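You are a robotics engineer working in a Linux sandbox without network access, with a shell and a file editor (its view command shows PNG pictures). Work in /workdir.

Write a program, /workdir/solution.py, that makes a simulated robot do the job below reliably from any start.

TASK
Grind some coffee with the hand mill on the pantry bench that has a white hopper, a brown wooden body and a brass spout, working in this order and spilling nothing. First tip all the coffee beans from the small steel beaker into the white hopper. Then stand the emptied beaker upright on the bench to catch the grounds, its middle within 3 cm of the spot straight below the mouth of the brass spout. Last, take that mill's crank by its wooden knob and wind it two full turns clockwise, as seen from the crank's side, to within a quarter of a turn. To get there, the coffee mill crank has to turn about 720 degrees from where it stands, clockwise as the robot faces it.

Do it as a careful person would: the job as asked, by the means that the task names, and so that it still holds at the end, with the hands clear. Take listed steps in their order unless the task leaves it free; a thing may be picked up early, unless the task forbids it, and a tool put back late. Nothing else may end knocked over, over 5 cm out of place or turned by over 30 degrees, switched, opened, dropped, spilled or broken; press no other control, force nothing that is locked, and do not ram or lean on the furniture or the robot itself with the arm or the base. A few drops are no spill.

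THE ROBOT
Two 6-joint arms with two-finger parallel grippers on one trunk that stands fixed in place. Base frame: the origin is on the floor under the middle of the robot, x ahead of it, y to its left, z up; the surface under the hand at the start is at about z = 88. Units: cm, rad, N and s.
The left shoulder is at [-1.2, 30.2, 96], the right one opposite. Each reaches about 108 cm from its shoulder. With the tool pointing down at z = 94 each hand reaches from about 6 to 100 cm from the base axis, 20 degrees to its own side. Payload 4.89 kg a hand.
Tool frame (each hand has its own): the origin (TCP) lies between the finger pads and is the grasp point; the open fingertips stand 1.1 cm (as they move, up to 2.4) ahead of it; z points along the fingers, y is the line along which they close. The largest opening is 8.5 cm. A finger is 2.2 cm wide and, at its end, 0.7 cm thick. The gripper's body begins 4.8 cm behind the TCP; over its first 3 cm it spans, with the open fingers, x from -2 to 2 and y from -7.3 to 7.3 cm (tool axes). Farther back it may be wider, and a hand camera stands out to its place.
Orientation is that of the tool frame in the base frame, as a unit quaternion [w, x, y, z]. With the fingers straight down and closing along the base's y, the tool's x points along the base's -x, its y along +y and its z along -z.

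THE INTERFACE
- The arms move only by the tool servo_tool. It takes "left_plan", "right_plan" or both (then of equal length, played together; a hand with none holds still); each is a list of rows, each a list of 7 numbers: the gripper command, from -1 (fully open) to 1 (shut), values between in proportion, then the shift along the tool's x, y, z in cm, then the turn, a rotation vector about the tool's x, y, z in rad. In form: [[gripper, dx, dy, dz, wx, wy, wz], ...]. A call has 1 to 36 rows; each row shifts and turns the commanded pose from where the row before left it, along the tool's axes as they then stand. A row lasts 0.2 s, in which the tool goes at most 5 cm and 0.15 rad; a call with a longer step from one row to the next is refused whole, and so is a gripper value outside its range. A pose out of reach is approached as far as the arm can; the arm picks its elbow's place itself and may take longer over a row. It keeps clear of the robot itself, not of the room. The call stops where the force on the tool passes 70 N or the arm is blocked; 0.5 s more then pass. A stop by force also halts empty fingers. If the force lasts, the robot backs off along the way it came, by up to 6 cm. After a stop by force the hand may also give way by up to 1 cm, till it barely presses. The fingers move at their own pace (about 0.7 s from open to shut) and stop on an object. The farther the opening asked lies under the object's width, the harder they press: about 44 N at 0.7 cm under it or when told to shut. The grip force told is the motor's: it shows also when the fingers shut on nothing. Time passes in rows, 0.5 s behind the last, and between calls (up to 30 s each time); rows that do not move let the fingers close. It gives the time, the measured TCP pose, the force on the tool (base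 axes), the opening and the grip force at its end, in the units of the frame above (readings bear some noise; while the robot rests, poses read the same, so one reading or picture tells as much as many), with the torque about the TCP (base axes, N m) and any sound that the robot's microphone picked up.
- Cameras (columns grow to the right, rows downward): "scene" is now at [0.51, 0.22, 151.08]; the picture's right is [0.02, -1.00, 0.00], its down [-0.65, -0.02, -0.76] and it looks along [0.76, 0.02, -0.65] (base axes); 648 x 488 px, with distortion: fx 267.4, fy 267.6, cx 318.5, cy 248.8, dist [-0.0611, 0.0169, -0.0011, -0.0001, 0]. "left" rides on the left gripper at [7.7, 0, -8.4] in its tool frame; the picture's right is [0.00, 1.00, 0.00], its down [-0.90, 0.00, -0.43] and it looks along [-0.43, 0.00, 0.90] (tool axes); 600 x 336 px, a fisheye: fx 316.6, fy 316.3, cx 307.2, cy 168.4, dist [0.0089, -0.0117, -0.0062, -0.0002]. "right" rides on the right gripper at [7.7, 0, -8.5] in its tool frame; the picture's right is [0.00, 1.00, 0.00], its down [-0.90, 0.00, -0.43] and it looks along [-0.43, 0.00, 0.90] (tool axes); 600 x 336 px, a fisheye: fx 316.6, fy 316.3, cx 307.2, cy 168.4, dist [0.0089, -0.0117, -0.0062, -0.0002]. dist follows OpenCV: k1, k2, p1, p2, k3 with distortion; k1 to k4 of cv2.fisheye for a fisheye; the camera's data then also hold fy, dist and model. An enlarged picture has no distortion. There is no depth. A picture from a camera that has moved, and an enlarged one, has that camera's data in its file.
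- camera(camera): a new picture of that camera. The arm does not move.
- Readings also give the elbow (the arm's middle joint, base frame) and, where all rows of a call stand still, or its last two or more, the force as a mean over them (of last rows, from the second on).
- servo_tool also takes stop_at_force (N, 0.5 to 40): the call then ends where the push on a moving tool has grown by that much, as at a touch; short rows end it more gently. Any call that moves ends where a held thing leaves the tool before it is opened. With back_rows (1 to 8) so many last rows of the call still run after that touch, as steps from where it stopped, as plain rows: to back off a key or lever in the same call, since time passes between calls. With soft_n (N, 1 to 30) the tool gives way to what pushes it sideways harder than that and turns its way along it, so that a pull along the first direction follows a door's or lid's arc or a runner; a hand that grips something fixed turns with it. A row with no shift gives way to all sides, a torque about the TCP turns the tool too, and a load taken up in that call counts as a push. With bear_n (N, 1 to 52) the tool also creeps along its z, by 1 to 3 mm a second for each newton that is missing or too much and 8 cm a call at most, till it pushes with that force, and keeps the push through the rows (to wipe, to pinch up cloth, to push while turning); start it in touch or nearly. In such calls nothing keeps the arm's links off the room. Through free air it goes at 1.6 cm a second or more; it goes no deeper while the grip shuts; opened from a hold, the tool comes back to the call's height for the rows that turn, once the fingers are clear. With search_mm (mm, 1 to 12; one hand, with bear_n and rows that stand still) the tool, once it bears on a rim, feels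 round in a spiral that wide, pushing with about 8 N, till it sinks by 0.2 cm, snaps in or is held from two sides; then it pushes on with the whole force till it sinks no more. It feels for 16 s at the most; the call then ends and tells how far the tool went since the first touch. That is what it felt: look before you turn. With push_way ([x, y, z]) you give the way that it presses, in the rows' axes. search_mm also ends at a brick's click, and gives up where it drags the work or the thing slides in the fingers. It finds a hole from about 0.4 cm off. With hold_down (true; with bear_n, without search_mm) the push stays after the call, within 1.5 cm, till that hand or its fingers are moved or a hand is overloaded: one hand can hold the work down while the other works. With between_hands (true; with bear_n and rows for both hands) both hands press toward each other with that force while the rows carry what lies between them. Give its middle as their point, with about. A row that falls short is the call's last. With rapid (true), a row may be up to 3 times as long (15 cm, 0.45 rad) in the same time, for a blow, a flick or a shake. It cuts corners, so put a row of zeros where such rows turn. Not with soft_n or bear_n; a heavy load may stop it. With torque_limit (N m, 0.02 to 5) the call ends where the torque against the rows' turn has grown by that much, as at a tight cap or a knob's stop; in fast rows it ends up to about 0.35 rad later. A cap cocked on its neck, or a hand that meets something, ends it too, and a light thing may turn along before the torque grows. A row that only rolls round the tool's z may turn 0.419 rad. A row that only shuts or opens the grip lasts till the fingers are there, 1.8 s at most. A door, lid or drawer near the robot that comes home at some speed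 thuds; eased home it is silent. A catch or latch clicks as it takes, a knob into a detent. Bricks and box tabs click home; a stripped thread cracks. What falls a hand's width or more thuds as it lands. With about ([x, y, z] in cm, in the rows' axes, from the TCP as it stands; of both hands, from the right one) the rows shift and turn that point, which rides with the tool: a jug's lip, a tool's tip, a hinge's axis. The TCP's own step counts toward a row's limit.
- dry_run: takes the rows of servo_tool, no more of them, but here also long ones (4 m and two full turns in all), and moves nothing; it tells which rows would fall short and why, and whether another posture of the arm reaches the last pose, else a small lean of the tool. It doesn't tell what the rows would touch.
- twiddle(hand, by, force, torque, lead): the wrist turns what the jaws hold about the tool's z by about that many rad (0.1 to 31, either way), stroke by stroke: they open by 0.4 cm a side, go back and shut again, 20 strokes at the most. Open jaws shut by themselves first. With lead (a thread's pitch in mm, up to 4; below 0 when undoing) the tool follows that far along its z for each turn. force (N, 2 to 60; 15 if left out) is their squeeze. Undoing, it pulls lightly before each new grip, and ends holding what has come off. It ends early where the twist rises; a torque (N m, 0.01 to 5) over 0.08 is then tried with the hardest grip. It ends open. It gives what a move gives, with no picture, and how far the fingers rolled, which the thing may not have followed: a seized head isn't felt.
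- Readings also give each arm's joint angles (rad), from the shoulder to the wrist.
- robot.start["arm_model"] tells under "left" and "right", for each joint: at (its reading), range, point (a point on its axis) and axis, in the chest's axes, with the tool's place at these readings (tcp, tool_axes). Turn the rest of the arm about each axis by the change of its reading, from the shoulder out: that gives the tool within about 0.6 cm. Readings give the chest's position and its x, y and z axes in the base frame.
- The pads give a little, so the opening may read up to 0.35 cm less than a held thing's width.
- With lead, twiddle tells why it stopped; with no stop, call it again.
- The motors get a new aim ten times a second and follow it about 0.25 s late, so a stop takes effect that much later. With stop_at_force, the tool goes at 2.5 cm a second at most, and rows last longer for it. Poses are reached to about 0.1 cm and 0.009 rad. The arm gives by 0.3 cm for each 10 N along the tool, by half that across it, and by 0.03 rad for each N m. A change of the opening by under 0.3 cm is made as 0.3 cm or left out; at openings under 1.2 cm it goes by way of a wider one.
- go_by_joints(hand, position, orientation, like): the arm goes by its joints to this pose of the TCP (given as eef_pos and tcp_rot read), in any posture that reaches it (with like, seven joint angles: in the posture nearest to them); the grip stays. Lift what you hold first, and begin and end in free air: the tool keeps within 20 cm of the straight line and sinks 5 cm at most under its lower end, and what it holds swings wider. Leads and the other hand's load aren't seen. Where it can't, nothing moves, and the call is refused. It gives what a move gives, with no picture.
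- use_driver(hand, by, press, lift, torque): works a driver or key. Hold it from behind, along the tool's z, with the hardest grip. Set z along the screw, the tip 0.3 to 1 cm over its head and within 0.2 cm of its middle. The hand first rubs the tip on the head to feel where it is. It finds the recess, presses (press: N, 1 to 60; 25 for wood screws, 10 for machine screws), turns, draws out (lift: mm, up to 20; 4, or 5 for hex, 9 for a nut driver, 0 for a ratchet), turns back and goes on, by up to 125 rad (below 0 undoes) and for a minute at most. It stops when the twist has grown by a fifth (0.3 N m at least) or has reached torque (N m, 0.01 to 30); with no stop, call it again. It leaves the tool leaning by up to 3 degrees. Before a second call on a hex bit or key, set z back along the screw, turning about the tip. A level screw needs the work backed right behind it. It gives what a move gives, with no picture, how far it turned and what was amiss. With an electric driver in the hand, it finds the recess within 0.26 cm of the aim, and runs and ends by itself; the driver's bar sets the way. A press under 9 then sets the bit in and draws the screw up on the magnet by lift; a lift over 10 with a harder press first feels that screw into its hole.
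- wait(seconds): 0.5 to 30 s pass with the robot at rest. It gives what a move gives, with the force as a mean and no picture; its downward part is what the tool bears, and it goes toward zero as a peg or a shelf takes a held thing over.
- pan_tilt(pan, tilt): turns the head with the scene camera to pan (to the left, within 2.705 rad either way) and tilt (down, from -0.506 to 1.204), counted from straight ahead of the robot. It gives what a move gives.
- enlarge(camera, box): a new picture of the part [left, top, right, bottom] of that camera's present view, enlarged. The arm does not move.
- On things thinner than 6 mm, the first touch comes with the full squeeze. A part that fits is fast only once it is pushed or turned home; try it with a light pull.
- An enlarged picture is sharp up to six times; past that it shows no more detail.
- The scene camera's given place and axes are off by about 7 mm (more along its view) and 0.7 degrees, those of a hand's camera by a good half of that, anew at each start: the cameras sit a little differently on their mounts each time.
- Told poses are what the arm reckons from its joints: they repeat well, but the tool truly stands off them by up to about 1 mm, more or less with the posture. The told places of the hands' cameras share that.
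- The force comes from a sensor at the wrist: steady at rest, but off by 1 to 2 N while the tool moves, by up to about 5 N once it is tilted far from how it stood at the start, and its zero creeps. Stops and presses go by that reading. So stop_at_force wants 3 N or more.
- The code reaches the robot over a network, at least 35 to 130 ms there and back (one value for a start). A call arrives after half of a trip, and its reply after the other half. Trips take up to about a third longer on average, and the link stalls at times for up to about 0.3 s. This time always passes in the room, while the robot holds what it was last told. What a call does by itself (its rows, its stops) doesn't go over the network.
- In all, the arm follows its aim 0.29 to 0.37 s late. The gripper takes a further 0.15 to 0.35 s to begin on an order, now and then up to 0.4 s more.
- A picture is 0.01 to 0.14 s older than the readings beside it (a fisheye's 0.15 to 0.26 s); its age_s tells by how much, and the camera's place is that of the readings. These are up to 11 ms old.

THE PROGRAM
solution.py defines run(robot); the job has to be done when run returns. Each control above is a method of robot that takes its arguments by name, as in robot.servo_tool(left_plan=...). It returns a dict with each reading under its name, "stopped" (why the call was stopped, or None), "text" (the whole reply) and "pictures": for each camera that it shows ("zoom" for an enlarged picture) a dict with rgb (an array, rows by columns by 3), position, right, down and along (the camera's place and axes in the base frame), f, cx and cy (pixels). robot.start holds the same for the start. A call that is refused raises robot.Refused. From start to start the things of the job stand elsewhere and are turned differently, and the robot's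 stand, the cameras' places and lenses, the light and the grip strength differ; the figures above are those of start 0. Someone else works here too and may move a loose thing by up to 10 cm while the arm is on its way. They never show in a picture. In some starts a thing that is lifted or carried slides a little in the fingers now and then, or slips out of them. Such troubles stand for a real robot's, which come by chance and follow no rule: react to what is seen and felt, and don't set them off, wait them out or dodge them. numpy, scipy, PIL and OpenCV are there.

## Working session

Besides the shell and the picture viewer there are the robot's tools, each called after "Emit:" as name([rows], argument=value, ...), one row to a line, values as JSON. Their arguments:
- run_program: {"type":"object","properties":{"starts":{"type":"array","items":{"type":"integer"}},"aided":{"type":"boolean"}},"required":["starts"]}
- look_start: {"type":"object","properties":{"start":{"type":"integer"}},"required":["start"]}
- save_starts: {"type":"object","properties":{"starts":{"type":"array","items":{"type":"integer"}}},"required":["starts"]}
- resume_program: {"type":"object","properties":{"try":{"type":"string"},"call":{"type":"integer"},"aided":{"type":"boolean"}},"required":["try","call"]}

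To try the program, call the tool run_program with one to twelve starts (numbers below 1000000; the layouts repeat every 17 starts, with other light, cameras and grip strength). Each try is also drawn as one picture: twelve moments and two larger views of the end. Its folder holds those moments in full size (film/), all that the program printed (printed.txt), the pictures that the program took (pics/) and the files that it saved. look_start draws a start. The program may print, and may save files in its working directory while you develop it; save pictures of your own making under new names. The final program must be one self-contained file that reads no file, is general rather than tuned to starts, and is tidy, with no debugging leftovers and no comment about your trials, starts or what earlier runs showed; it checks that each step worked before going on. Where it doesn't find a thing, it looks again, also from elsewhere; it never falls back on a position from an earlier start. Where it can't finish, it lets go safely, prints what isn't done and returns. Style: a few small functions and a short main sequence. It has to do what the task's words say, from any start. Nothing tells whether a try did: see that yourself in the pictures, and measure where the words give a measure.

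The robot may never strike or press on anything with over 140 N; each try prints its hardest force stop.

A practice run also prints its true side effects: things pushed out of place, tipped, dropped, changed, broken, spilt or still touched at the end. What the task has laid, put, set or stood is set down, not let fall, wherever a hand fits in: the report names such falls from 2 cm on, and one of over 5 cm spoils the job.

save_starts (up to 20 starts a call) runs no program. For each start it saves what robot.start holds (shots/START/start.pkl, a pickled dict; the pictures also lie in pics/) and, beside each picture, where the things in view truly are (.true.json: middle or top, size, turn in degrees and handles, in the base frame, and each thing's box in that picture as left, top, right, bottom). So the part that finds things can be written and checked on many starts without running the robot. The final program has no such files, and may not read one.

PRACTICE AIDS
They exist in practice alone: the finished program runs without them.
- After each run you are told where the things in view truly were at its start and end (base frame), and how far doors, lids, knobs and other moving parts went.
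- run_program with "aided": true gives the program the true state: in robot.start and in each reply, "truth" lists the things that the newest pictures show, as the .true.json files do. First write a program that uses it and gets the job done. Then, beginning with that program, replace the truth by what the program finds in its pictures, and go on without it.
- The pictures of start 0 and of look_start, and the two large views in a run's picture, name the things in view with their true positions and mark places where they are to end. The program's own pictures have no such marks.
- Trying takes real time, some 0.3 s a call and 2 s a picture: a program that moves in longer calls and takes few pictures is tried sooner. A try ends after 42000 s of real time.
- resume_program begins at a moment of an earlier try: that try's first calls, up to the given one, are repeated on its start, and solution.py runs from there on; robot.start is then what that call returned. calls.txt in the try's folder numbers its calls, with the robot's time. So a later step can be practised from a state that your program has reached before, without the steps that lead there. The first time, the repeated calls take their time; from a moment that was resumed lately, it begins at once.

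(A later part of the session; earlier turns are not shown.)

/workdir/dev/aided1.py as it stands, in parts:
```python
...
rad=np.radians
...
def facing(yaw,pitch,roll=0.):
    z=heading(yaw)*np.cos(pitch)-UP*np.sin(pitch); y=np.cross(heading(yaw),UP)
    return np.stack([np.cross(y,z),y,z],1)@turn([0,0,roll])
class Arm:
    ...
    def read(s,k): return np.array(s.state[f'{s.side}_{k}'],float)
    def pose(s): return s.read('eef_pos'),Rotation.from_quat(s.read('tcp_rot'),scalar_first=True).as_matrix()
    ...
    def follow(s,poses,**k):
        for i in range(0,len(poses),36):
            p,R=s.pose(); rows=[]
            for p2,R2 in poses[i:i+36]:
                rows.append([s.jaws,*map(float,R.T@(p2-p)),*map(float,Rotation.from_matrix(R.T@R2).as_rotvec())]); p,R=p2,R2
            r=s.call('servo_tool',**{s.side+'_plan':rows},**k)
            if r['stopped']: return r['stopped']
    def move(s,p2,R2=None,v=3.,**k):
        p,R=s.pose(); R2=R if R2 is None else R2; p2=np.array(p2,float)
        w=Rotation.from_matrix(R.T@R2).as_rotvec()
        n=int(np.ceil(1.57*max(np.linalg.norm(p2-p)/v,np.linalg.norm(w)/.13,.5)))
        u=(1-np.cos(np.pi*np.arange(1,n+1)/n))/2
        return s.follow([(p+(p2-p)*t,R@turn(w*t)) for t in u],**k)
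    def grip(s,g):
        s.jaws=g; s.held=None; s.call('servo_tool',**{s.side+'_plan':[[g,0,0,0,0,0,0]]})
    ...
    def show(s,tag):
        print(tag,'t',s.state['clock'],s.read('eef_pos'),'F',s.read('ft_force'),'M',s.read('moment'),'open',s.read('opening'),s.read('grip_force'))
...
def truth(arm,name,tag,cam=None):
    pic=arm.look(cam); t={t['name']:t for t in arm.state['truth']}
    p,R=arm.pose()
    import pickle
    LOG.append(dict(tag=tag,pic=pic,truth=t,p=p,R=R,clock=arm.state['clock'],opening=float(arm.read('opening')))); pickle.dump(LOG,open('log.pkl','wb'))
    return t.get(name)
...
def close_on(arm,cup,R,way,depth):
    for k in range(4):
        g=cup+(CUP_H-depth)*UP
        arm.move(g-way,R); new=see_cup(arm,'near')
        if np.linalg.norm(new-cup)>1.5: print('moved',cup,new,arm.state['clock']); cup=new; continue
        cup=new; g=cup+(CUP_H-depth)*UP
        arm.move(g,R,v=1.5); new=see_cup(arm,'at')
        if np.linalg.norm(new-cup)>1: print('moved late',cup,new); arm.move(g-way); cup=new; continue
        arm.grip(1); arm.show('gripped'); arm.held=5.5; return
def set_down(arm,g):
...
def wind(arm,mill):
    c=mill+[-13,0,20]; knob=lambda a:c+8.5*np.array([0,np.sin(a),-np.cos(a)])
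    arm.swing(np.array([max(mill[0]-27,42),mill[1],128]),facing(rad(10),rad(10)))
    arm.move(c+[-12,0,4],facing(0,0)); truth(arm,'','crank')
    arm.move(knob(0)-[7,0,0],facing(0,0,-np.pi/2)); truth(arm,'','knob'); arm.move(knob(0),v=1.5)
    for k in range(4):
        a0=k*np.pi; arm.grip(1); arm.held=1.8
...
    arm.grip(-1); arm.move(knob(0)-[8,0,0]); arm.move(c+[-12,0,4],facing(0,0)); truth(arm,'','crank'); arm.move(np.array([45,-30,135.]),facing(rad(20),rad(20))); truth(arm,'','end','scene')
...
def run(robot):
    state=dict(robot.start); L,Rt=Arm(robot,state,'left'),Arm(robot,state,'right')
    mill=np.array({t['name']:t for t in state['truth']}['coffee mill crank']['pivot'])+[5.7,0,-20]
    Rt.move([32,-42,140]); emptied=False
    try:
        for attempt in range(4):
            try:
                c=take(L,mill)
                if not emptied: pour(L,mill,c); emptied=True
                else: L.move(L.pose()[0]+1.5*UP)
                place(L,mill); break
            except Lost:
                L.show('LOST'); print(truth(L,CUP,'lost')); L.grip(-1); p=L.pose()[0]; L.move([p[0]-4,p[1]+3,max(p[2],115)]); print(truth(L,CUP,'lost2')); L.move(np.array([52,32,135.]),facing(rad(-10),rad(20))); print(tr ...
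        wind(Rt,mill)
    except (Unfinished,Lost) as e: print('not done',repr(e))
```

Emit:
run_program(starts=[5,10], aided=true)

```text
start 5: the program ran to its end; ended at 194 s after 90 calls; force stops 0; side effects: none; picture: runs/009_start5/film.png
truly, at the start (base frame, cm): beaker of coffee beans middle [51.6, 14.2, 92.3], turned -72.0 degrees; coffee mill middle [80.0, 4.2, 104.0], turned -90.0 degrees; coffee mill spout top [80.0, 12.7, 88.0], turned -90.0 degrees; coffee mill crank middle [69.3, 0.0, 102.2], turned to 0.0 degrees (shut 0.0, open 360.0)
truly, at the end (base frame, cm): beaker of coffee beans middle [80.1, 12.6, 92.3], turned -63.0 degrees; coffee mill middle [80.0, 4.2, 104.0], turned -90.0 degrees; coffee mill spout top [80.0, 12.7, 88.0], turned -90.0 degrees; coffee mill crank middle [69.3, -0.8, 102.2], turned to 712.2 degrees (shut 0.0, open 360.0); lid middle [50.0, -30.0, 100.4], turned -90.0 degrees; lid middle [50.0, -45.0, 100.4], turned -90.0 degrees; burger press lever middle [86.0, 45.2, 123.0], turned to 0.0 degrees (shut 0.0, open 100.0); screw jar of lentils middle [50.0, -30.0, 94.4], turned -90.0 degrees; screw jar of chickpeas middle [50.0, -45.0, 94.4], turned -90.0 degrees
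truly, parts that move: coffee mill crank turns from 0 (shut) to 360 (open) degrees: 0 at the start, 0 to 712.2 on the way, 712.2 at the end; burger press lever turns from 0 (shut) to 100 (open) degrees: 0 at the start, 0 to 0 on the way, 0 at the end; burger press ram slides from 0 (shut) to 85 (open) mm: 0 at the start, 0 to 0 on the way, 0 at the end; scale pan slides from -1 (shut) to 21 (open) mm: 0 at the start, 0 to 0 on the way, 0 at the end; scale needle turns from -20 (shut) to 320 (open) degrees: 0 at the start, 0 to 0 on the way, 0 at the end
 [ 0.09  0.42 -0.19] open 2.52 23.9
{'name': 'coffee mill crank', 'centre': [69.3, 0.0, 113.8], 'handles': [[67.5, 0.0, 116.5]], 'moves': 'turns', 'axis': [1.0, 0.0, 0.0], 'pivot': [74.3, 0.0, 108.0], 'now': 180.4, 'shut_open': [0.0, 360.0]}
open t 120.8 [ 67.03   0.06 116.54] F [-2.9  1.4  2.4] M [-0.06  0.3  -0.16] open 5.56 0.0
shut t 122.3 [ 67.01   0.05 116.5 ] F [-2.6  0.6  2.5] M [-0.16  0.49 -0.07] open 2.52 23.6
225 t 124.8 [ 67.03  -5.91 114.07] F [-4.   5.1  3.1] M [-0.13  0.29 -0.32] open 2.52 23.7
270 t 127.4 [ 67.03  -8.45 108.29] F [-2.8  5.   6.5] M [-0.01  0.33  0.1 ] open 2.52 24.0
315 t 129.9 [ 67.01  -6.15 102.2 ] F [-2.8  3.  10.6] M [0.05 0.19 0.07] open 2.52 23.9
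360 t 132.4 [67.02 -0.23 99.51] F [-3.9 -3.6 14.3] M [ 0.03  0.34 -0.1 ] open 2.52 23.5
{'name': 'coffee mill crank', 'centre': [69.3, -0.2, 102.2], 'handles': [[67.5, -0.3, 99.5]], 'moves': 'turns', 'axis': [1.0, 0.0, 0.0], 'pivot': [74.3, 0.0, 108.0], 'now': 357.5, 'shut_open': [0.0, 360.0]}
open t 143.5 [66.96 -0.12 98.9 ] F [-2.9  1.5  2.4] M [-0.04  0.3  -0.17] open 5.53 0.1
shut t 145.7 [66.88 -0.1  99.51] F [-7.7 -0.6 16.6] M [-0.07  0.38 -0.06] open 2.52 23.9
405 t 148.2 [ 66.86   5.61 101.6 ] F [-10.7 -10.3   8.5] M [-0.07  0.26 -0.17] open 2.48 23.8
450 t 150.7 [ 66.94   8.53 107.48] F [-11.5 -10.9  -3. ] M [ 0.    0.19 -0.29] open 2.48 23.7
495 t 153.2 [ 66.97   6.28 113.75] F [-10.8  -3.4  -9.2] M [ 0.    0.4  -0.21] open 2.48 23.1
540 t 155.8 [ 67.     0.31 116.48] F [-10.3   6.5  -9.1] M [ 0.03  0.44 -0.18] open 2.48 23.8
{'name': 'coffee mill crank', 'centre': [69.3, 0.5, 113.8], 'handles': [[67.5, 0.8, 116.5]], 'moves': 'turns', 'axis': [1.0, 0.0, 0.0], 'pivot': [74.3, 0.0, 108.0], 'now': 535.0, 'shut_open': [0.0, 360.0]}
open t 167.1 [ 67.27   0.15 117.01] F [-3.7  1.1  1.8] M [-0.06  0.23 -0.11] open 5.53 0.1
shut t 169.2 [ 67.19   0.15 116.47] F [-6.   1.3 -8.5] M [-0.12  0.32 -0.1 ] open 2.48 23.8
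585 t 171.8 [ 67.2   -5.52 114.34] F [ 0.  14.3 -4.5] M [-0.23  0.19 -0.28] open 2.48 23.3
630 t 174.3 [ 67.18  -8.36 108.55] F [ 7.9 18.5  3.2] M [-0.23  0.42 -0.45] open 2.48 23.3
675 t 176.9 [ 67.15  -6.33 102.52] F [ 8.9  9.4 13.2] M [-0.17  0.63 -0.26] open 2.48 24.0
720 t 179.4 [67.1  -0.36 99.6 ] F [ 9.4 -1.4 16. ] M [-0.12  0.58 -0.03] open 2.48 23.6
{'name': 'coffee mill crank', 'centre': [69.3, -0.8, 102.2], 'handles': [[67.5, -1.1, 99.6]], 'moves': 'turns', 'axis': [1.0, 0.0, 0.0], 'pivot': [74.3, 0.0, 108.0], 'now': 712.2, 'shut_open': [0.0, 360.0]}

start 10: the program ran to its end; ended at 213 s after 107 calls; force stops 0; side effects: none; picture: runs/009_start10/film.png
truly, at the start (base frame, cm): beaker of coffee beans middle [30.2, 5.8, 92.3], turned 149.0 degrees; coffee mill middle [60.0, -5.8, 104.0], turned -90.0 degrees; coffee mill spout top [60.0, 2.7, 88.0], turned -90.0 degrees; coffee mill crank middle [49.3, -10.0, 102.2], turned to 0.0 degrees (shut 0.0, open 360.0); burger press lever middle [66.0, 35.1, 123.0], turned to 0.0 degrees (shut 0.0, open 100.0)
truly, at the end (base frame, cm): beaker of coffee beans middle [60.0, 2.8, 92.3], turned 166.0 degrees; coffee mill middle [60.0, -5.8, 104.0], turned -90.0 degrees; coffee mill spout top [60.0, 2.7, 88.0], turned -90.0 degrees; coffee mill crank middle [49.3, -10.6, 102.2], turned to 714.3 degrees (shut 0.0, open 360.0); burger press lever middle [66.0, 35.1, 123.0], turned to 0.0 degrees (shut 0.0, open 100.0); scale pan middle [63.0, -55.0, 113.2], slid to 0.0 (shut -0.1, open 2.1); burger press ram middle [63.0, 40.0, 104.5], slid to 0.0 (shut 0.0, open 8.5); lid middle [30.0, -40.0, 100.4], turned -90.0 degrees; lid middle [30.0, -55.0, 100.4], turned -90.0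 degrees
truly, parts that move: coffee mill crank turns from 0 (shut) to 360 (open) degrees: 0 at the start, 0 to 714.3 on the way, 714.3 at the end; burger press lever turns from 0 (shut) to 100 (open) degrees: 0 at the start, 0 to 0 on the way, 0 at the end; scale pan slides from -1 (shut) to 21 (open) mm: 0 at the start, 0 to 0 on the way, 0 at the end; burger press ram slides from 0 (shut) to 85 (open) mm: 0 at the start, 0 to 0 on the way, 0 at the end; scale needle turns from -20 (shut) to 320 (open) degrees: 0 at the start, 0 to 0 on the way, 0 at the end
.2  -0.7 -10.8] M [0.14 0.54 0.23] open 2.52 29.1
{'name': 'coffee mill crank', 'centre': [49.3, -9.9, 113.8], 'handles': [[47.5, -9.9, 116.5]], 'moves': 'turns', 'axis': [1.0, 0.0, 0.0], 'pivot': [54.3, -10.0, 108.0], 'now': 179.1, 'shut_open': [0.0, 360.0]}
open t 142.2 [ 47.02  -9.88 116.67] F [ 0.1 -1.2  5.1] M [0.1  0.65 0.14] open 5.52 0.0
shut t 143.8 [ 47.    -9.9  116.51] F [-0.7 -1.8  3.5] M [0.06 0.69 0.15] open 2.52 29.2
225 t 146.3 [ 46.99 -15.89 114.12] F [1.4 5.9 4.8] M [ 0.13  0.52 -0.21] open 2.52 28.6
270 t 148.8 [ 47.   -18.48 108.39] F [0.4 7.1 7.9] M [ 0.07  0.89 -0.03] open 2.52 28.7
315 t 151.3 [ 46.99 -16.09 102.11] F [-2.2  1.5 14.4] M [0.29 0.72 0.11] open 2.52 29.0
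360 t 153.8 [ 47.   -10.24  99.49] F [-2.6 -6.3 20. ] M [0.17 0.85 0.1 ] open 2.52 28.7
{'name': 'coffee mill crank', 'centre': [49.3, -10.2, 102.2], 'handles': [[47.5, -10.3, 99.5]], 'moves': 'turns', 'axis': [1.0, 0.0, 0.0], 'pivot': [54.3, -10.0, 108.0], 'now': 357.7, 'shut_open': [0.0, 360.0]}
open t 164.4 [ 46.99 -10.11  98.97] F [ 0.2 -1.6  4.9] M [0.1  0.62 0.19] open 5.52 0.1
shut t 166.5 [ 46.9 -10.1  99.5] F [-3.6 -3.4 22.1] M [0.16 0.68 0.15] open 2.52 28.9
405 t 169.0 [ 46.9   -4.44 101.58] F [ -4.2 -14.5  13.5] M [0.11 0.83 0.27] open 2.48 29.1
450 t 171.4 [ 46.95  -1.51 107.53] F [ -5.7 -13.5  -0.2] M [0.21 0.67 0.39] open 2.52 28.8
495 t 173.9 [ 46.93  -3.79 113.76] F [-4.9 -5.4 -8.2] M [ 0.29  0.86 -0.09] open 2.48 28.6
540 t 176.5 [ 46.94  -9.69 116.47] F [ -7.3   3.8 -10.2] M [ 0.17  0.7  -0.03] open 2.48 28.8
{'name': 'coffee mill crank', 'centre': [49.3, -9.5, 113.8], 'handles': [[47.5, -9.3, 116.5]], 'moves': 'turns', 'axis': [1.0, 0.0, 0.0], 'pivot': [54.3, -10.0, 108.0], 'now': 535.0, 'shut_open': [0.0, 360.0]}
open t 187.6 [ 47.22  -9.73 117.07] F [ 0.  -1.4  6. ] M [0.11 0.78 0.17] open 5.52 0.1
shut t 189.1 [ 47.14  -9.71 116.5 ] F [ -2.   -0.4 -10.8] M [0.09 0.64 0.18] open 2.52 28.4
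585 t 191.5 [ 47.13 -15.64 114.34] F [ 1.3 13.4 -2.2] M [-0.08  0.68 -0.01] open 2.48 29.3
630 t 194.0 [ 47.12 -18.43 108.56] F [ 5.  12.7  7.6] M [-0.02  0.83  0.12] open 2.48 28.4
675 t 196.4 [ 47.1  -16.23 102.31] F [ 5.9  4.6 17.5] M [0.19 0.75 0.14] open 2.48 28.4
720 t 198.9 [ 47.1  -10.27  99.54] F [ 8.9 -4.6 21.8] M [0.1  0.87 0.16] open 2.48 28.6
{'name': 'coffee mill crank', 'centre': [49.3, -10.6, 102.2], 'handles': [[47.5, -10.8, 99.5]], 'moves': 'turns', 'axis': [1.0, 0.0, 0.0], 'pivot': [54.3, -10.0, 108.0], 'now': 714.3, 'shut_open': [0.0, 360.0]}
```

```bash
cd /workdir; ls runs/009_start5; grep -v "^{\|^[0-9]" runs/009_start10/printed.txt | cut -c1-150 | head -30
python3 - <<'EOF'
s=open('dev/aided1.py').read()
s=s.replace("""        for i in range(4):
            arm.follow([(knob(a0+a),facing(0,0,a-np.pi/2)) for a in rad(np.arange(45*i+5,45*i+46,5))]); arm.show(f'{k*180+45*i+45}')
        arm.grip(-.3); print(truth(arm,'coffee mill crank','released'))
        if k<3: arm.move(arm.pose()[0],facing(0,0)); arm.move(arm.pose()[0],facing(0,0,-np.pi/2))""",
"""        arm.follow([(knob(a0+a),facing(0,0,a-np.pi/2)) for a in rad(np.arange(5,181,5))]); arm.show(f'{k*180+180}')
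        arm.grip(-.3); truth(arm,'coffee mill crank','released')
        if k<3: arm.follow([(knob(a0+np.pi),facing(0,0,a)) for a in rad(np.arange(82,-91,-7.8))])""")
s=s.replace("arm.show('open'); arm.grip(1); arm.show('shut');","arm.grip(1);")
s=s.replace("def run(robot):","import builtins\nOUT=open('out.txt','w')\ndef print(*a): builtins.print(*a,file=OUT,flush=True)\ndef run(robot):")
open('dev/aided1.py','w').write(s); open('solution.py','w').write(s)
EOF
```

```text
calls.txt
film
film.png
log.pkl
pics
printed.txt
solution.py
gripped t 14.9 [30.21  5.79 94.03] F [ 0.1 -0.3  0.5] M [0.03 0.   0.01] open 6.51 28.6
topheld t 14.9 in hand [ 0.01 -0.01  1.73] 0 6.51
topcarried t 18.4 in hand [ 0.07 -0.03  1.77] 0 6.51
STOP 21.7 [38.05  0.04 94.02] stopped in row 9 (left hand): the force on the tool changed by as much as was asked; the commanded pose now li
down t 21.7 [38.05  0.04 94.02] F [0.2 0.  0.4] M [-0.05 -0.04  0.01] open 6.51 28.1
gripped t 42.3 [38.05  0.06 93.31] F [-0.4 -1.4  1.1] M [0.16 0.12 0.24] open 6.49 28.7
held t 42.3 in hand [-0.98 -0.07  0.26] 0 6.49
lifted t 43.7 in hand [-1.01 -0.07  0.27] 0 6.49
front t 45.8 in hand [-1.02 -0.03  0.28] 0 6.49
up t 50.1 in hand [-1.06  0.01  0.27] 0 6.49
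pitch 25.0
roll30 t 54.0 in hand [-1.1  -0.01  0.25] 30 6.49
roll75 t 57.8 in hand [-1.03 -0.04  0.33] 71 6.49
roll100 t 61.7 in hand [-1.03 -0.04  0.21] 92 6.49
roll120 t 67.6 in hand [-1.09 -0.05  0.25] 109 6.49
rolled t 71.5 in hand [-0.99 -0.01  0.29] 127 6.49
emptied t 80.7 in hand [-1.   -0.05  0.25] 0 6.49
low t 85.7 in hand [-1.05 -0.03  0.32] 1 6.49
spot t 88.8 in hand [-1.04 -0.06  0.32] 1 6.49
STOP 92.0 [59.99  2.73 93.32] stopped in row 9 (left hand): the force on the tool changed by as much as was asked; the commanded pose now li
down t 92.0 [59.99  2.73 93.32] F [-0.5 -2.4  0.5] M [0.07 0.12 0.37] open 6.49 28.1
placed [0.  0.1 0. ]
open t 119.1 [47.   -9.97 99.55] F [-0.6 -1.6  5.3] M [0.08 0.68 0.2 ] open 8.53 0.0
shut t 120.8 [46.99 -9.98 99.5 ] F [ 0.2 -1.9  5.1] M [0.11 0.68 0.31] open 2.52 28.6
open t 142.2 [ 47.02  -9.88 116.67] F [ 0.1 -1.2  5.1] M [0.1  0.65 0.14] open 5.52 0.0
shut t 143.8 [ 47.    -9.9  116.51] F [-0.7 -1.8  3.5] M [0.06 0.69 0.15] open 2.52 29.2
open t 164.4 [ 46.99 -10.11  98.97] F [ 0.2 -1.6  4.9] M [0.1  0.62 0.19] open 5.52 0.1
shut t 166.5 [ 46.9 -10.1  99.5] F [-3.6 -3.4 22.1] M [0.16 0.68 0.15] open 2.52 28.9
open t 187.6 [ 47.22  -9.73 117.07] F [ 0.  -1.4  6. ] M [0.11 0.78 0.17] open 5.52 0.1
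shut t 189.1 [ 47.14  -9.71 116.5 ] F [ -2.   -0.4 -10.8] M [0.09 0.64 0.18] open 2.52 28.4
```

View /workdir/runs/009_start10/film.png

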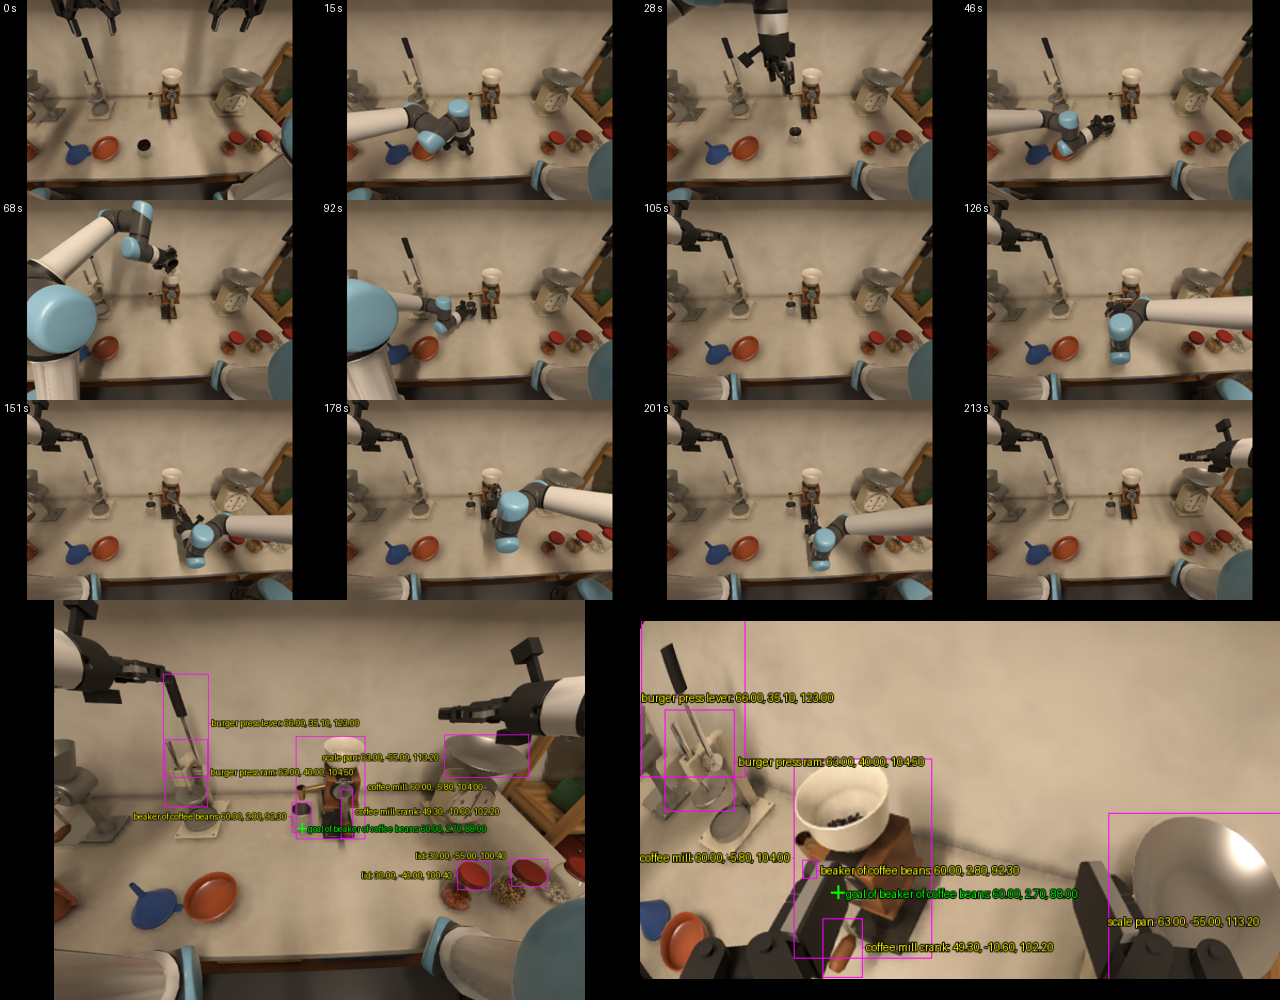

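Emit:
run_program(starts=[0,1,2,3,4,6,7,8,9,11,12,13], aided=true)

```text
start 0: the program ran to its end; ended at 96 s after 56 calls; force stops 0; side effects: bean cup tipped; picture: runs/010_start0/film.png
truly, at the start (base frame, cm): beaker of coffee beans middle [30.6, 12.5, 92.3], turned -118.0 degrees; coffee mill middle [65.0, -10.8, 104.0], turned -90.0 degrees; coffee mill spout top [65.0, -2.3, 88.0], turned -90.0 degrees; coffee mill crank middle [54.3, -15.0, 102.2], turned to 0.0 degrees (shut 0.0, open 360.0)
truly, at the end (base frame, cm): beaker of coffee beans middle [51.7, 4.5, 91.2], turned -140.0 degrees; coffee mill middle [65.0, -10.8, 104.0], turned -90.0 degrees; coffee mill spout top [65.0, -2.3, 88.0], turned -90.0 degrees; coffee mill crank middle [54.3, -15.0, 102.2], turned to 0.0 degrees (shut 0.0, open 360.0); burger press lever middle [71.0, 30.2, 123.0], turned to 0.0 degrees (shut 0.0, open 100.0); burger press ram middle [68.0, 35.0, 104.5], slid to 0.0 (shut 0.0, open 8.5); lid middle [35.0, -45.0, 100.4], turned -90.0 degrees; lid middle [35.0, -60.0, 100.4], turned -90.0 degrees
truly, parts that move: coffee mill crank turns from 0 (shut) to 360 (open) degrees: 0 at the start, 0 to 0 on the way, 0 at the end; burger press lever turns from 0 (shut) to 100 (open) degrees: 0 at the start, 0 to 0 on the way, 0 at the end; burger press ram slides from 0 (shut) to 85 (open) mm: 0 at the start, 0 to 0 on the way, 0 at the end

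start 1: the program ran to its end; ended at 202 s after 92 calls; force stops 0; side effects: none; picture: runs/010_start1/film.png
truly, at the start (base frame, cm): beaker of coffee beans middle [47.8, 27.0, 92.3], turned -36.0 degrees; coffee mill middle [75.0, -0.8, 104.0], turned -90.0 degrees; coffee mill spout top [75.0, 7.7, 88.0], turned -90.0 degrees; coffee mill crank middle [64.3, -5.0, 102.2], turned to 0.0 degrees (shut 0.0, open 360.0)
truly, at the end (base frame, cm): beaker of coffee beans middle [75.0, 7.7, 92.3], turned -24.0 degrees; coffee mill middle [75.0, -0.8, 104.0], turned -90.0 degrees; coffee mill spout top [75.0, 7.7, 88.0], turned -90.0 degrees; coffee mill crank middle [64.3, -6.1, 102.3], turned to 708.5 degrees (shut 0.0, open 360.0); lid middle [45.0, -35.0, 100.4], turned -90.0 degrees; burger press lever middle [81.0, 40.2, 123.0], turned to 0.0 degrees (shut 0.0, open 100.0); lid middle [45.0, -50.0, 100.4], turned -90.0 degrees; screw jar of lentils middle [45.0, -35.0, 94.4], turned -90.0 degrees; scale pan middle [78.0, -50.0, 113.2], slid to 0.0 (shut -0.1, open 2.1)
truly, parts that move: coffee mill crank turns from 0 (shut) to 360 (open) degrees: 0 at the start, 0 to 708.5 on the way, 708.5 at the end; burger press lever turns from 0 (shut) to 100 (open) degrees: 0 at the start, 0 to 0 on the way, 0 at the end; burger press ram slides from 0 (shut) to 85 (open) mm: 0 at the start, 0 to 0 on the way, 0 at the end; scale pan slides from -1 (shut) to 21 (open) mm: 0 at the start, 0 to 0 on the way, 0 at the end

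start 2: the program ran to its end; ended at 180 s after 84 calls; force stops 0; side effects: none; picture: runs/010_start2/film.png
truly, at the start (base frame, cm): beaker of coffee beans middle [41.7, 9.5, 92.3], turned -89.0 degrees; coffee mill middle [80.0, -0.8, 104.0], turned -90.0 degrees; coffee mill spout top [80.0, 7.7, 88.0], turned -90.0 degrees; coffee mill crank middle [69.3, -5.0, 102.2], turned to 0.0 degrees (shut 0.0, open 360.0)
truly, at the end (base frame, cm): beaker of coffee beans middle [80.0, 7.7, 92.3], turned -78.0 degrees; coffee mill middle [80.0, -0.8, 104.0], turned -90.0 degrees; coffee mill spout top [80.0, 7.7, 88.0], turned -90.0 degrees; coffee mill crank middle [69.3, -3.9, 113.8], turned to 529.6 degrees (shut 0.0, open 360.0); lid middle [50.0, -35.0, 100.4], turned -90.0 degrees; burger press lever middle [86.0, 40.2, 123.0], turned to 0.0 degrees (shut 0.0, open 100.0); screw jar of lentils middle [50.0, -35.0, 94.4], turned -90.0 degrees
truly, parts that move: coffee mill crank turns from 0 (shut) to 360 (open) degrees: 0 at the start, 0 to 532 on the way, 529.6 at the end; burger press lever turns from 0 (shut) to 100 (open) degrees: 0 at the start, 0 to 0 on the way, 0 at the end; burger press ram slides from 0 (shut) to 85 (open) mm: 0 at the start, 0 to 0 on the way, 0 at the end

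start 3: the program ran to its end; ended at 77 s after 41 calls; force stops 0; side effects: bean cup tipped; bean cup was dropped, not set down; picture: runs/010_start3/film.png
truly, at the start (base frame, cm): beaker of coffee beans middle [56.2, 7.1, 92.3], turned -138.0 degrees; coffee mill middle [80.0, -5.8, 104.0], turned -90.0 degrees; coffee mill spout top [80.0, 2.7, 88.0], turned -90.0 degrees; coffee mill crank middle [69.3, -10.0, 102.2], turned to 0.0 degrees (shut 0.0, open 360.0)
truly, at the end (base frame, cm): beaker of coffee beans middle [72.8, 13.1, 91.2], turned -145.0 degrees; coffee mill middle [80.0, -5.8, 104.0], turned -90.0 degrees; coffee mill spout top [80.0, 2.7, 88.0], turned -90.0 degrees; coffee mill crank middle [69.3, -10.0, 102.2], turned to 0.0 degrees (shut 0.0, open 360.0); burger press lever middle [86.0, 35.1, 123.0], turned to 0.0 degrees (shut 0.0, open 100.0); lid middle [50.0, -40.0, 100.4], turned -90.0 degrees; burger press ram middle [83.0, 40.0, 104.5], slid to 0.0 (shut 0.0, open 8.5)
truly, parts that move: coffee mill crank turns from 0 (shut) to 360 (open) degrees: 0 at the start, 0 to 0 on the way, 0 at the end; burger press lever turns from 0 (shut) to 100 (open) degrees: 0 at the start, 0 to 0 on the way, 0 at the end; burger press ram slides from 0 (shut) to 85 (open) mm: 0 at the start, 0 to 0 on the way, 0 at the end

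start 4: the program ran to its end; ended at 171 s after 75 calls; force stops 0; side effects: none; picture: runs/010_start4/film.png
truly, at the start (base frame, cm): beaker of coffee beans middle [45.0, 7.0, 92.3], turned 94.0 degrees; coffee mill middle [75.0, 4.2, 104.0], turned -90.0 degrees; coffee mill spout top [75.0, 12.7, 88.0], turned -90.0 degrees; coffee mill crank middle [64.3, 0.0, 102.2], turned to 0.0 degrees (shut 0.0, open 360.0)
truly, at the end (base frame, cm): beaker of coffee beans middle [75.0, 12.7, 92.3], turned 105.0 degrees; coffee mill middle [75.0, 4.2, 104.0], turned -90.0 degrees; coffee mill spout top [75.0, 12.7, 88.0], turned -90.0 degrees; coffee mill crank middle [64.3, -1.0, 102.2], turned to 710.1 degrees (shut 0.0, open 360.0); lid middle [45.0, -30.0, 100.4], turned -90.0 degrees; burger press lever middle [81.0, 45.2, 123.0], turned to 0.0 degrees (shut 0.0, open 100.0); lid middle [45.0, -45.0, 100.4], turned -90.0 degrees; screw jar of lentils middle [45.0, -30.0, 94.4], turned -90.0 degrees; scale pan middle [78.0, -45.0, 113.2], slid to 0.0 (shut -0.1, open 2.1); screw jar of chickpeas middle [45.0, -45.0, 94.4], turned -90.0 degrees
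truly, parts that move: coffee mill crank turns from 0 (shut) to 360 (open) degrees: 0 at the start, 0 to 710.1 on the way, 710.1 at the end; burger press lever turns from 0 (shut) to 100 (open) degrees: 0 at the start, 0 to 0 on the way, 0 at the end; burger press ram slides from 0 (shut) to 85 (open) mm: 0 at the start, 0 to 0 on the way, 0 at the end; scale pan slides from -1 (shut) to 21 (open) mm: 0 at the start, 0 to 0 on the way, 0 at the end

start 6: the program ran to its end; ended at 162 s after 67 calls; force stops 0; side effects: none; picture: runs/010_start6/film.png
truly, at the start (base frame, cm): beaker of coffee beans middle [45.5, -4.7, 92.3], turned 27.0 degrees; coffee mill middle [75.0, 4.2, 104.0], turned -90.0 degrees; coffee mill spout top [75.0, 12.7, 88.0], turned -90.0 degrees; coffee mill crank middle [64.3, 0.0, 102.2], turned to 0.0 degrees (shut 0.0, open 360.0)
truly, at the end (base frame, cm): beaker of coffee beans middle [75.2, 12.5, 92.3], turned 54.0 degrees; coffee mill middle [75.0, 4.2, 104.0], turned -90.0 degrees; coffee mill spout top [75.0, 12.7, 88.0], turned -90.0 degrees; coffee mill crank middle [64.3, -5.8, 107.4], turned to 636.2 degrees (shut 0.0, open 360.0); lid middle [45.0, -30.0, 100.4], turned -90.0 degrees; screw jar of lentils middle [45.0, -30.0, 94.4], turned -90.0 degrees; burger press lever middle [81.0, 45.2, 123.0], turned to 0.0 degrees (shut 0.0, open 100.0); small clay dish middle [47.0, 25.4, 89.8], turned 90.0 degrees; scale needle middle [71.4, -45.0, 98.5], turned to 0.0 degrees (shut -20.0, open 320.0); lid middle [45.0, -45.0, 100.4], turned -90.0 degrees; scale pan middle [78.0, -45.0, 113.2], slid to 0.0 (shut -0.1, open 2.1); screw jar of chickpeas middle [45.0, -45.0, 94.4], turned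 -90.0 degrees
truly, parts that move: coffee mill crank turns from 0 (shut) to 360 (open) degrees: 0 at the start, 0 to 636.2 on the way, 636.2 at the end; burger press lever turns from 0 (shut) to 100 (open) degrees: 0 at the start, 0 to 0 on the way, 0 at the end; burger press ram slides from 0 (shut) to 85 (open) mm: 0 at the start, 0 to 0 on the way, 0 at the end; scale needle turns from -20 (shut) to 320 (open) degrees: 0 at the start, 0 to 0 on the way, 0 at the end; scale pan slides from -1 (shut) to 21 (open) mm: 0 at the start, 0 to 0 on the way, 0 at the end

start 7: the program ran to its end; ended at 155 s after 67 calls; force stops 0; side effects: none; picture: runs/010_start7/film.png
truly, at the start (base frame, cm): beaker of coffee beans middle [38.3, -7.1, 92.3], turned -114.0 degrees; coffee mill middle [70.0, -5.8, 104.0], turned -90.0 degrees; coffee mill spout top [70.0, 2.7, 88.0], turned -90.0 degrees; coffee mill crank middle [59.3, -10.0, 102.2], turned to 0.0 degrees (shut 0.0, open 360.0)
truly, at the end (base frame, cm): beaker of coffee beans middle [70.0, 2.6, 92.3], turned -86.0 degrees; coffee mill middle [70.0, -5.8, 104.0], turned -90.0 degrees; coffee mill spout top [70.0, 2.7, 88.0], turned -90.0 degrees; coffee mill crank middle [59.3, -13.6, 103.4], turned to 681.8 degrees (shut 0.0, open 360.0); burger press lever middle [76.0, 35.2, 123.0], turned to 0.0 degrees (shut 0.0, open 100.0); lid middle [40.0, -40.0, 100.4], turned -90.0 degrees; screw jar of lentils middle [40.0, -40.0, 94.4], turned -90.0 degrees; small clay dish middle [42.0, 23.8, 89.8], turned 90.0 degrees; burger press ram middle [73.0, 40.0, 104.5], slid to 0.0 (shut 0.0, open 8.5); scale needle middle [66.4, -55.0, 98.5], turned to 0.0 degrees (shut -20.0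, open 320.0)
truly, parts that move: coffee mill crank turns from 0 (shut) to 360 (open) degrees: 0 at the start, 0 to 681.8 on the way, 681.8 at the end; burger press lever turns from 0 (shut) to 100 (open) degrees: 0 at the start, 0 to 0 on the way, 0 at the end; burger press ram slides from 0 (shut) to 85 (open) mm: 0 at the start, 0 to 0 on the way, 0 at the end; scale needle turns from -20 (shut) to 320 (open) degrees: 0 at the start, 0 to 0 on the way, 0 at the end

start 8: the program ran to its end; ended at 74 s after 39 calls; force stops 0; side effects: bean cup tipped; picture: runs/010_start8/film.png
truly, at the start (base frame, cm): beaker of coffee beans middle [60.1, 20.3, 92.3], turned 22.0 degrees; coffee mill middle [80.0, -0.8, 104.0], turned -90.0 degrees; coffee mill spout top [80.0, 7.7, 88.0], turned -90.0 degrees; coffee mill crank middle [69.3, -5.0, 102.2], turned to 0.0 degrees (shut 0.0, open 360.0)
truly, at the end (base frame, cm): beaker of coffee beans middle [61.6, 9.9, 91.2], turned 57.0 degrees; coffee mill middle [80.0, -0.8, 104.0], turned -90.0 degrees; coffee mill spout top [80.0, 7.7, 88.0], turned -90.0 degrees; coffee mill crank middle [69.3, -5.0, 102.2], turned to 0.0 degrees (shut 0.0, open 360.0); burger press lever middle [86.0, 40.1, 123.0], turned to 0.0 degrees (shut 0.0, open 100.0); lid middle [50.0, -35.0, 100.4], turned -90.0 degrees; lid middle [50.0, -50.0, 100.4], turned -90.0 degrees
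truly, parts that move: coffee mill crank turns from 0 (shut) to 360 (open) degrees: 0 at the start, 0 to 0 on the way, 0 at the end; burger press lever turns from 0 (shut) to 100 (open) degrees: 0 at the start, 0 to 0 on the way, 0 at the end; burger press ram slides from 0 (shut) to 85 (open) mm: 0 at the start, 0 to 0 on the way, 0 at the end

start 9: the program ran to its end; ended at 72 s after 39 calls; force stops 0; side effects: bean cup tipped; picture: runs/010_start9/film.png
truly, at the start (base frame, cm): beaker of coffee beans middle [43.0, -2.2, 92.3], turned 35.0 degrees; coffee mill middle [70.0, 4.2, 104.0], turned -90.0 degrees; coffee mill spout top [70.0, 12.7, 88.0], turned -90.0 degrees; coffee mill crank middle [59.3, 0.0, 102.2], turned to 0.0 degrees (shut 0.0, open 360.0)
truly, at the end (base frame, cm): beaker of coffee beans middle [61.2, 16.6, 91.2], turned -86.0 degrees; coffee mill middle [70.0, 4.2, 104.0], turned -90.0 degrees; coffee mill spout top [70.0, 12.7, 88.0], turned -90.0 degrees; coffee mill crank middle [59.3, 0.0, 102.2], turned to 0.0 degrees (shut 0.0, open 360.0); burger press lever middle [76.0, 45.2, 123.0], turned to 0.0 degrees (shut 0.0, open 100.0); lid middle [40.0, -45.0, 100.4], turned -90.0 degrees; burger press ram middle [73.0, 50.0, 104.5], slid to 0.0 (shut 0.0, open 8.5); lid middle [40.0, -30.0, 100.4], turned -90.0 degrees; lid middle [40.0, -60.0, 100.4], turned -90.0 degrees
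truly, parts that move: coffee mill crank turns from 0 (shut) to 360 (open) degrees: 0 at the start, 0 to 0 on the way, 0 at the end; burger press lever turns from 0 (shut) to 100 (open) degrees: 0 at the start, 0 to 0 on the way, 0 at the end; burger press ram slides from 0 (shut) to 85 (open) mm: 0 at the start, 0 to 0 on the way, 0 at the end

start 11: the program ran to its end; ended at 157 s after 67 calls; force stops 0; side effects: none; picture: runs/010_start11/film.png
truly, at the start (base frame, cm): beaker of coffee beans middle [44.2, 5.7, 92.3], turned 19.0 degrees; coffee mill middle [75.0, -0.8, 104.0], turned -90.0 degrees; coffee mill spout top [75.0, 7.7, 88.0], turned -90.0 degrees; coffee mill crank middle [64.3, -5.0, 102.2], turned to 0.0 degrees (shut 0.0, open 360.0)
truly, at the end (base frame, cm): beaker of coffee beans middle [75.0, 7.7, 92.3], turned 34.0 degrees; coffee mill middle [75.0, -0.8, 104.0], turned -90.0 degrees; coffee mill spout top [75.0, 7.7, 88.0], turned -90.0 degrees; coffee mill crank middle [64.3, -9.0, 103.8], turned to 676.2 degrees (shut 0.0, open 360.0); lid middle [45.0, -35.0, 100.4], turned -90.0 degrees; screw jar of lentils middle [45.0, -35.0, 94.4], turned -90.0 degrees; burger press lever middle [81.0, 40.2, 123.0], turned to 0.0 degrees (shut 0.0, open 100.0); small clay dish middle [47.0, 29.1, 89.8], turned 90.0 degrees; scale needle middle [71.4, -50.0, 98.5], turned to 0.0 degrees (shut -20.0, open 320.0)
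truly, parts that move: coffee mill crank turns from 0 (shut) to 360 (open) degrees: 0 at the start, 0 to 676.2 on the way, 676.2 at the end; burger press lever turns from 0 (shut) to 100 (open) degrees: 0 at the start, 0 to 0 on the way, 0 at the end; burger press ram slides from 0 (shut) to 85 (open) mm: 0 at the start, 0 to 0 on the way, 0 at the end; scale needle turns from -20 (shut) to 320 (open) degrees: 0 at the start, 0 to 0 on the way, 0 at the end

start 12: the program ran to its end; ended at 177 s after 75 calls; force stops 0; side effects: none; picture: runs/010_start12/film.png
truly, at the start (base frame, cm): beaker of coffee beans middle [36.6, -3.3, 92.3], turned 53.0 degrees; coffee mill middle [70.0, -0.8, 104.0], turned -90.0 degrees; coffee mill spout top [70.0, 7.7, 88.0], turned -90.0 degrees; coffee mill crank middle [59.3, -5.0, 102.2], turned to 0.0 degrees (shut 0.0, open 360.0)
truly, at the end (base frame, cm): beaker of coffee beans middle [70.0, 7.7, 92.3], turned 81.0 degrees; coffee mill middle [70.0, -0.8, 104.0], turned -90.0 degrees; coffee mill spout top [70.0, 7.7, 88.0], turned -90.0 degrees; coffee mill crank middle [59.3, -5.9, 102.2], turned to 710.9 degrees (shut 0.0, open 360.0); burger press lever middle [76.0, 40.2, 123.0], turned to 0.0 degrees (shut 0.0, open 100.0); lid middle [40.0, -35.0, 100.4], turned -90.0 degrees; lid middle [40.0, -50.0, 100.4], turned -90.0 degrees; scale pan middle [73.0, -50.0, 113.2], slid to 0.0 (shut -0.1, open 2.1); screw jar of lentils middle [40.0, -35.0, 94.4], turned -90.0 degrees; burger press ram middle [73.0, 45.0, 104.5], slid to 0.0 (shut 0.0, open 8.5)
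truly, parts that move: coffee mill crank turns from 0 (shut) to 360 (open) degrees: 0 at the start, 0 to 710.9 on the way, 710.9 at the end; burger press lever turns from 0 (shut) to 100 (open) degrees: 0 at the start, 0 to 0 on the way, 0 at the end; burger press ram slides from 0 (shut) to 85 (open) mm: 0 at the start, 0 to 0 on the way, 0 at the end; scale pan slides from -1 (shut) to 21 (open) mm: 0 at the start, 0 to 0 on the way, 0 at the end

start 13: the program ran to its end; ended at 156 s after 67 calls; force stops 0; side effects: none; picture: runs/010_start13/film.png
truly, at the start (base frame, cm): beaker of coffee beans middle [32.5, -12.4, 92.3], turned -148.0 degrees; coffee mill middle [70.0, -5.8, 104.0], turned -90.0 degrees; coffee mill spout top [70.0, 2.7, 88.0], turned -90.0 degrees; coffee mill crank middle [59.3, -10.0, 102.2], turned to 0.0 degrees (shut 0.0, open 360.0)
truly, at the end (base frame, cm): beaker of coffee beans middle [70.1, 2.7, 92.3], turned -115.0 degrees; coffee mill middle [70.0, -5.8, 104.0], turned -90.0 degrees; coffee mill spout top [70.0, 2.7, 88.0], turned -90.0 degrees; coffee mill crank middle [59.3, -14.5, 111.7], turned to 590.5 degrees (shut 0.0, open 360.0); lid middle [40.0, -40.0, 100.4], turned -90.0 degrees; burger press lever middle [76.0, 35.2, 123.0], turned to 0.0 degrees (shut 0.0, open 100.0); screw jar of lentils middle [40.0, -40.0, 94.4], turned -90.0 degrees; scale needle middle [66.4, -55.0, 98.5], turned to 0.0 degrees (shut -20.0, open 320.0); scale pan middle [73.0, -55.0, 113.2], slid to 0.0 (shut -0.1, open 2.1); lid middle [40.0, -55.0, 100.4], turned -90.0 degrees; burger press ram middle [73.0, 40.0, 104.5], slid to 0.0 (shut 0.0, open 8.5); screw jar of chickpeas middle [40.0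, -55.0, 94.4], turned -90.0 degrees
truly, parts that move: coffee mill crank turns from 0 (shut) to 360 (open) degrees: 0 at the start, 0 to 590.5 on the way, 590.5 at the end; burger press lever turns from 0 (shut) to 100 (open) degrees: 0 at the start, 0 to 0 on the way, 0 at the end; burger press ram slides from 0 (shut) to 85 (open) mm: 0 at the start, 0 to 0 on the way, 0 at the end; scale needle turns from -20 (shut) to 320 (open) degrees: 0 at the start, 0 to 0 on the way, 0 at the end; scale pan slides from -1 (shut) to 21 (open) mm: 0 at the start, 0 to 0 on the way, 0 at the end
```

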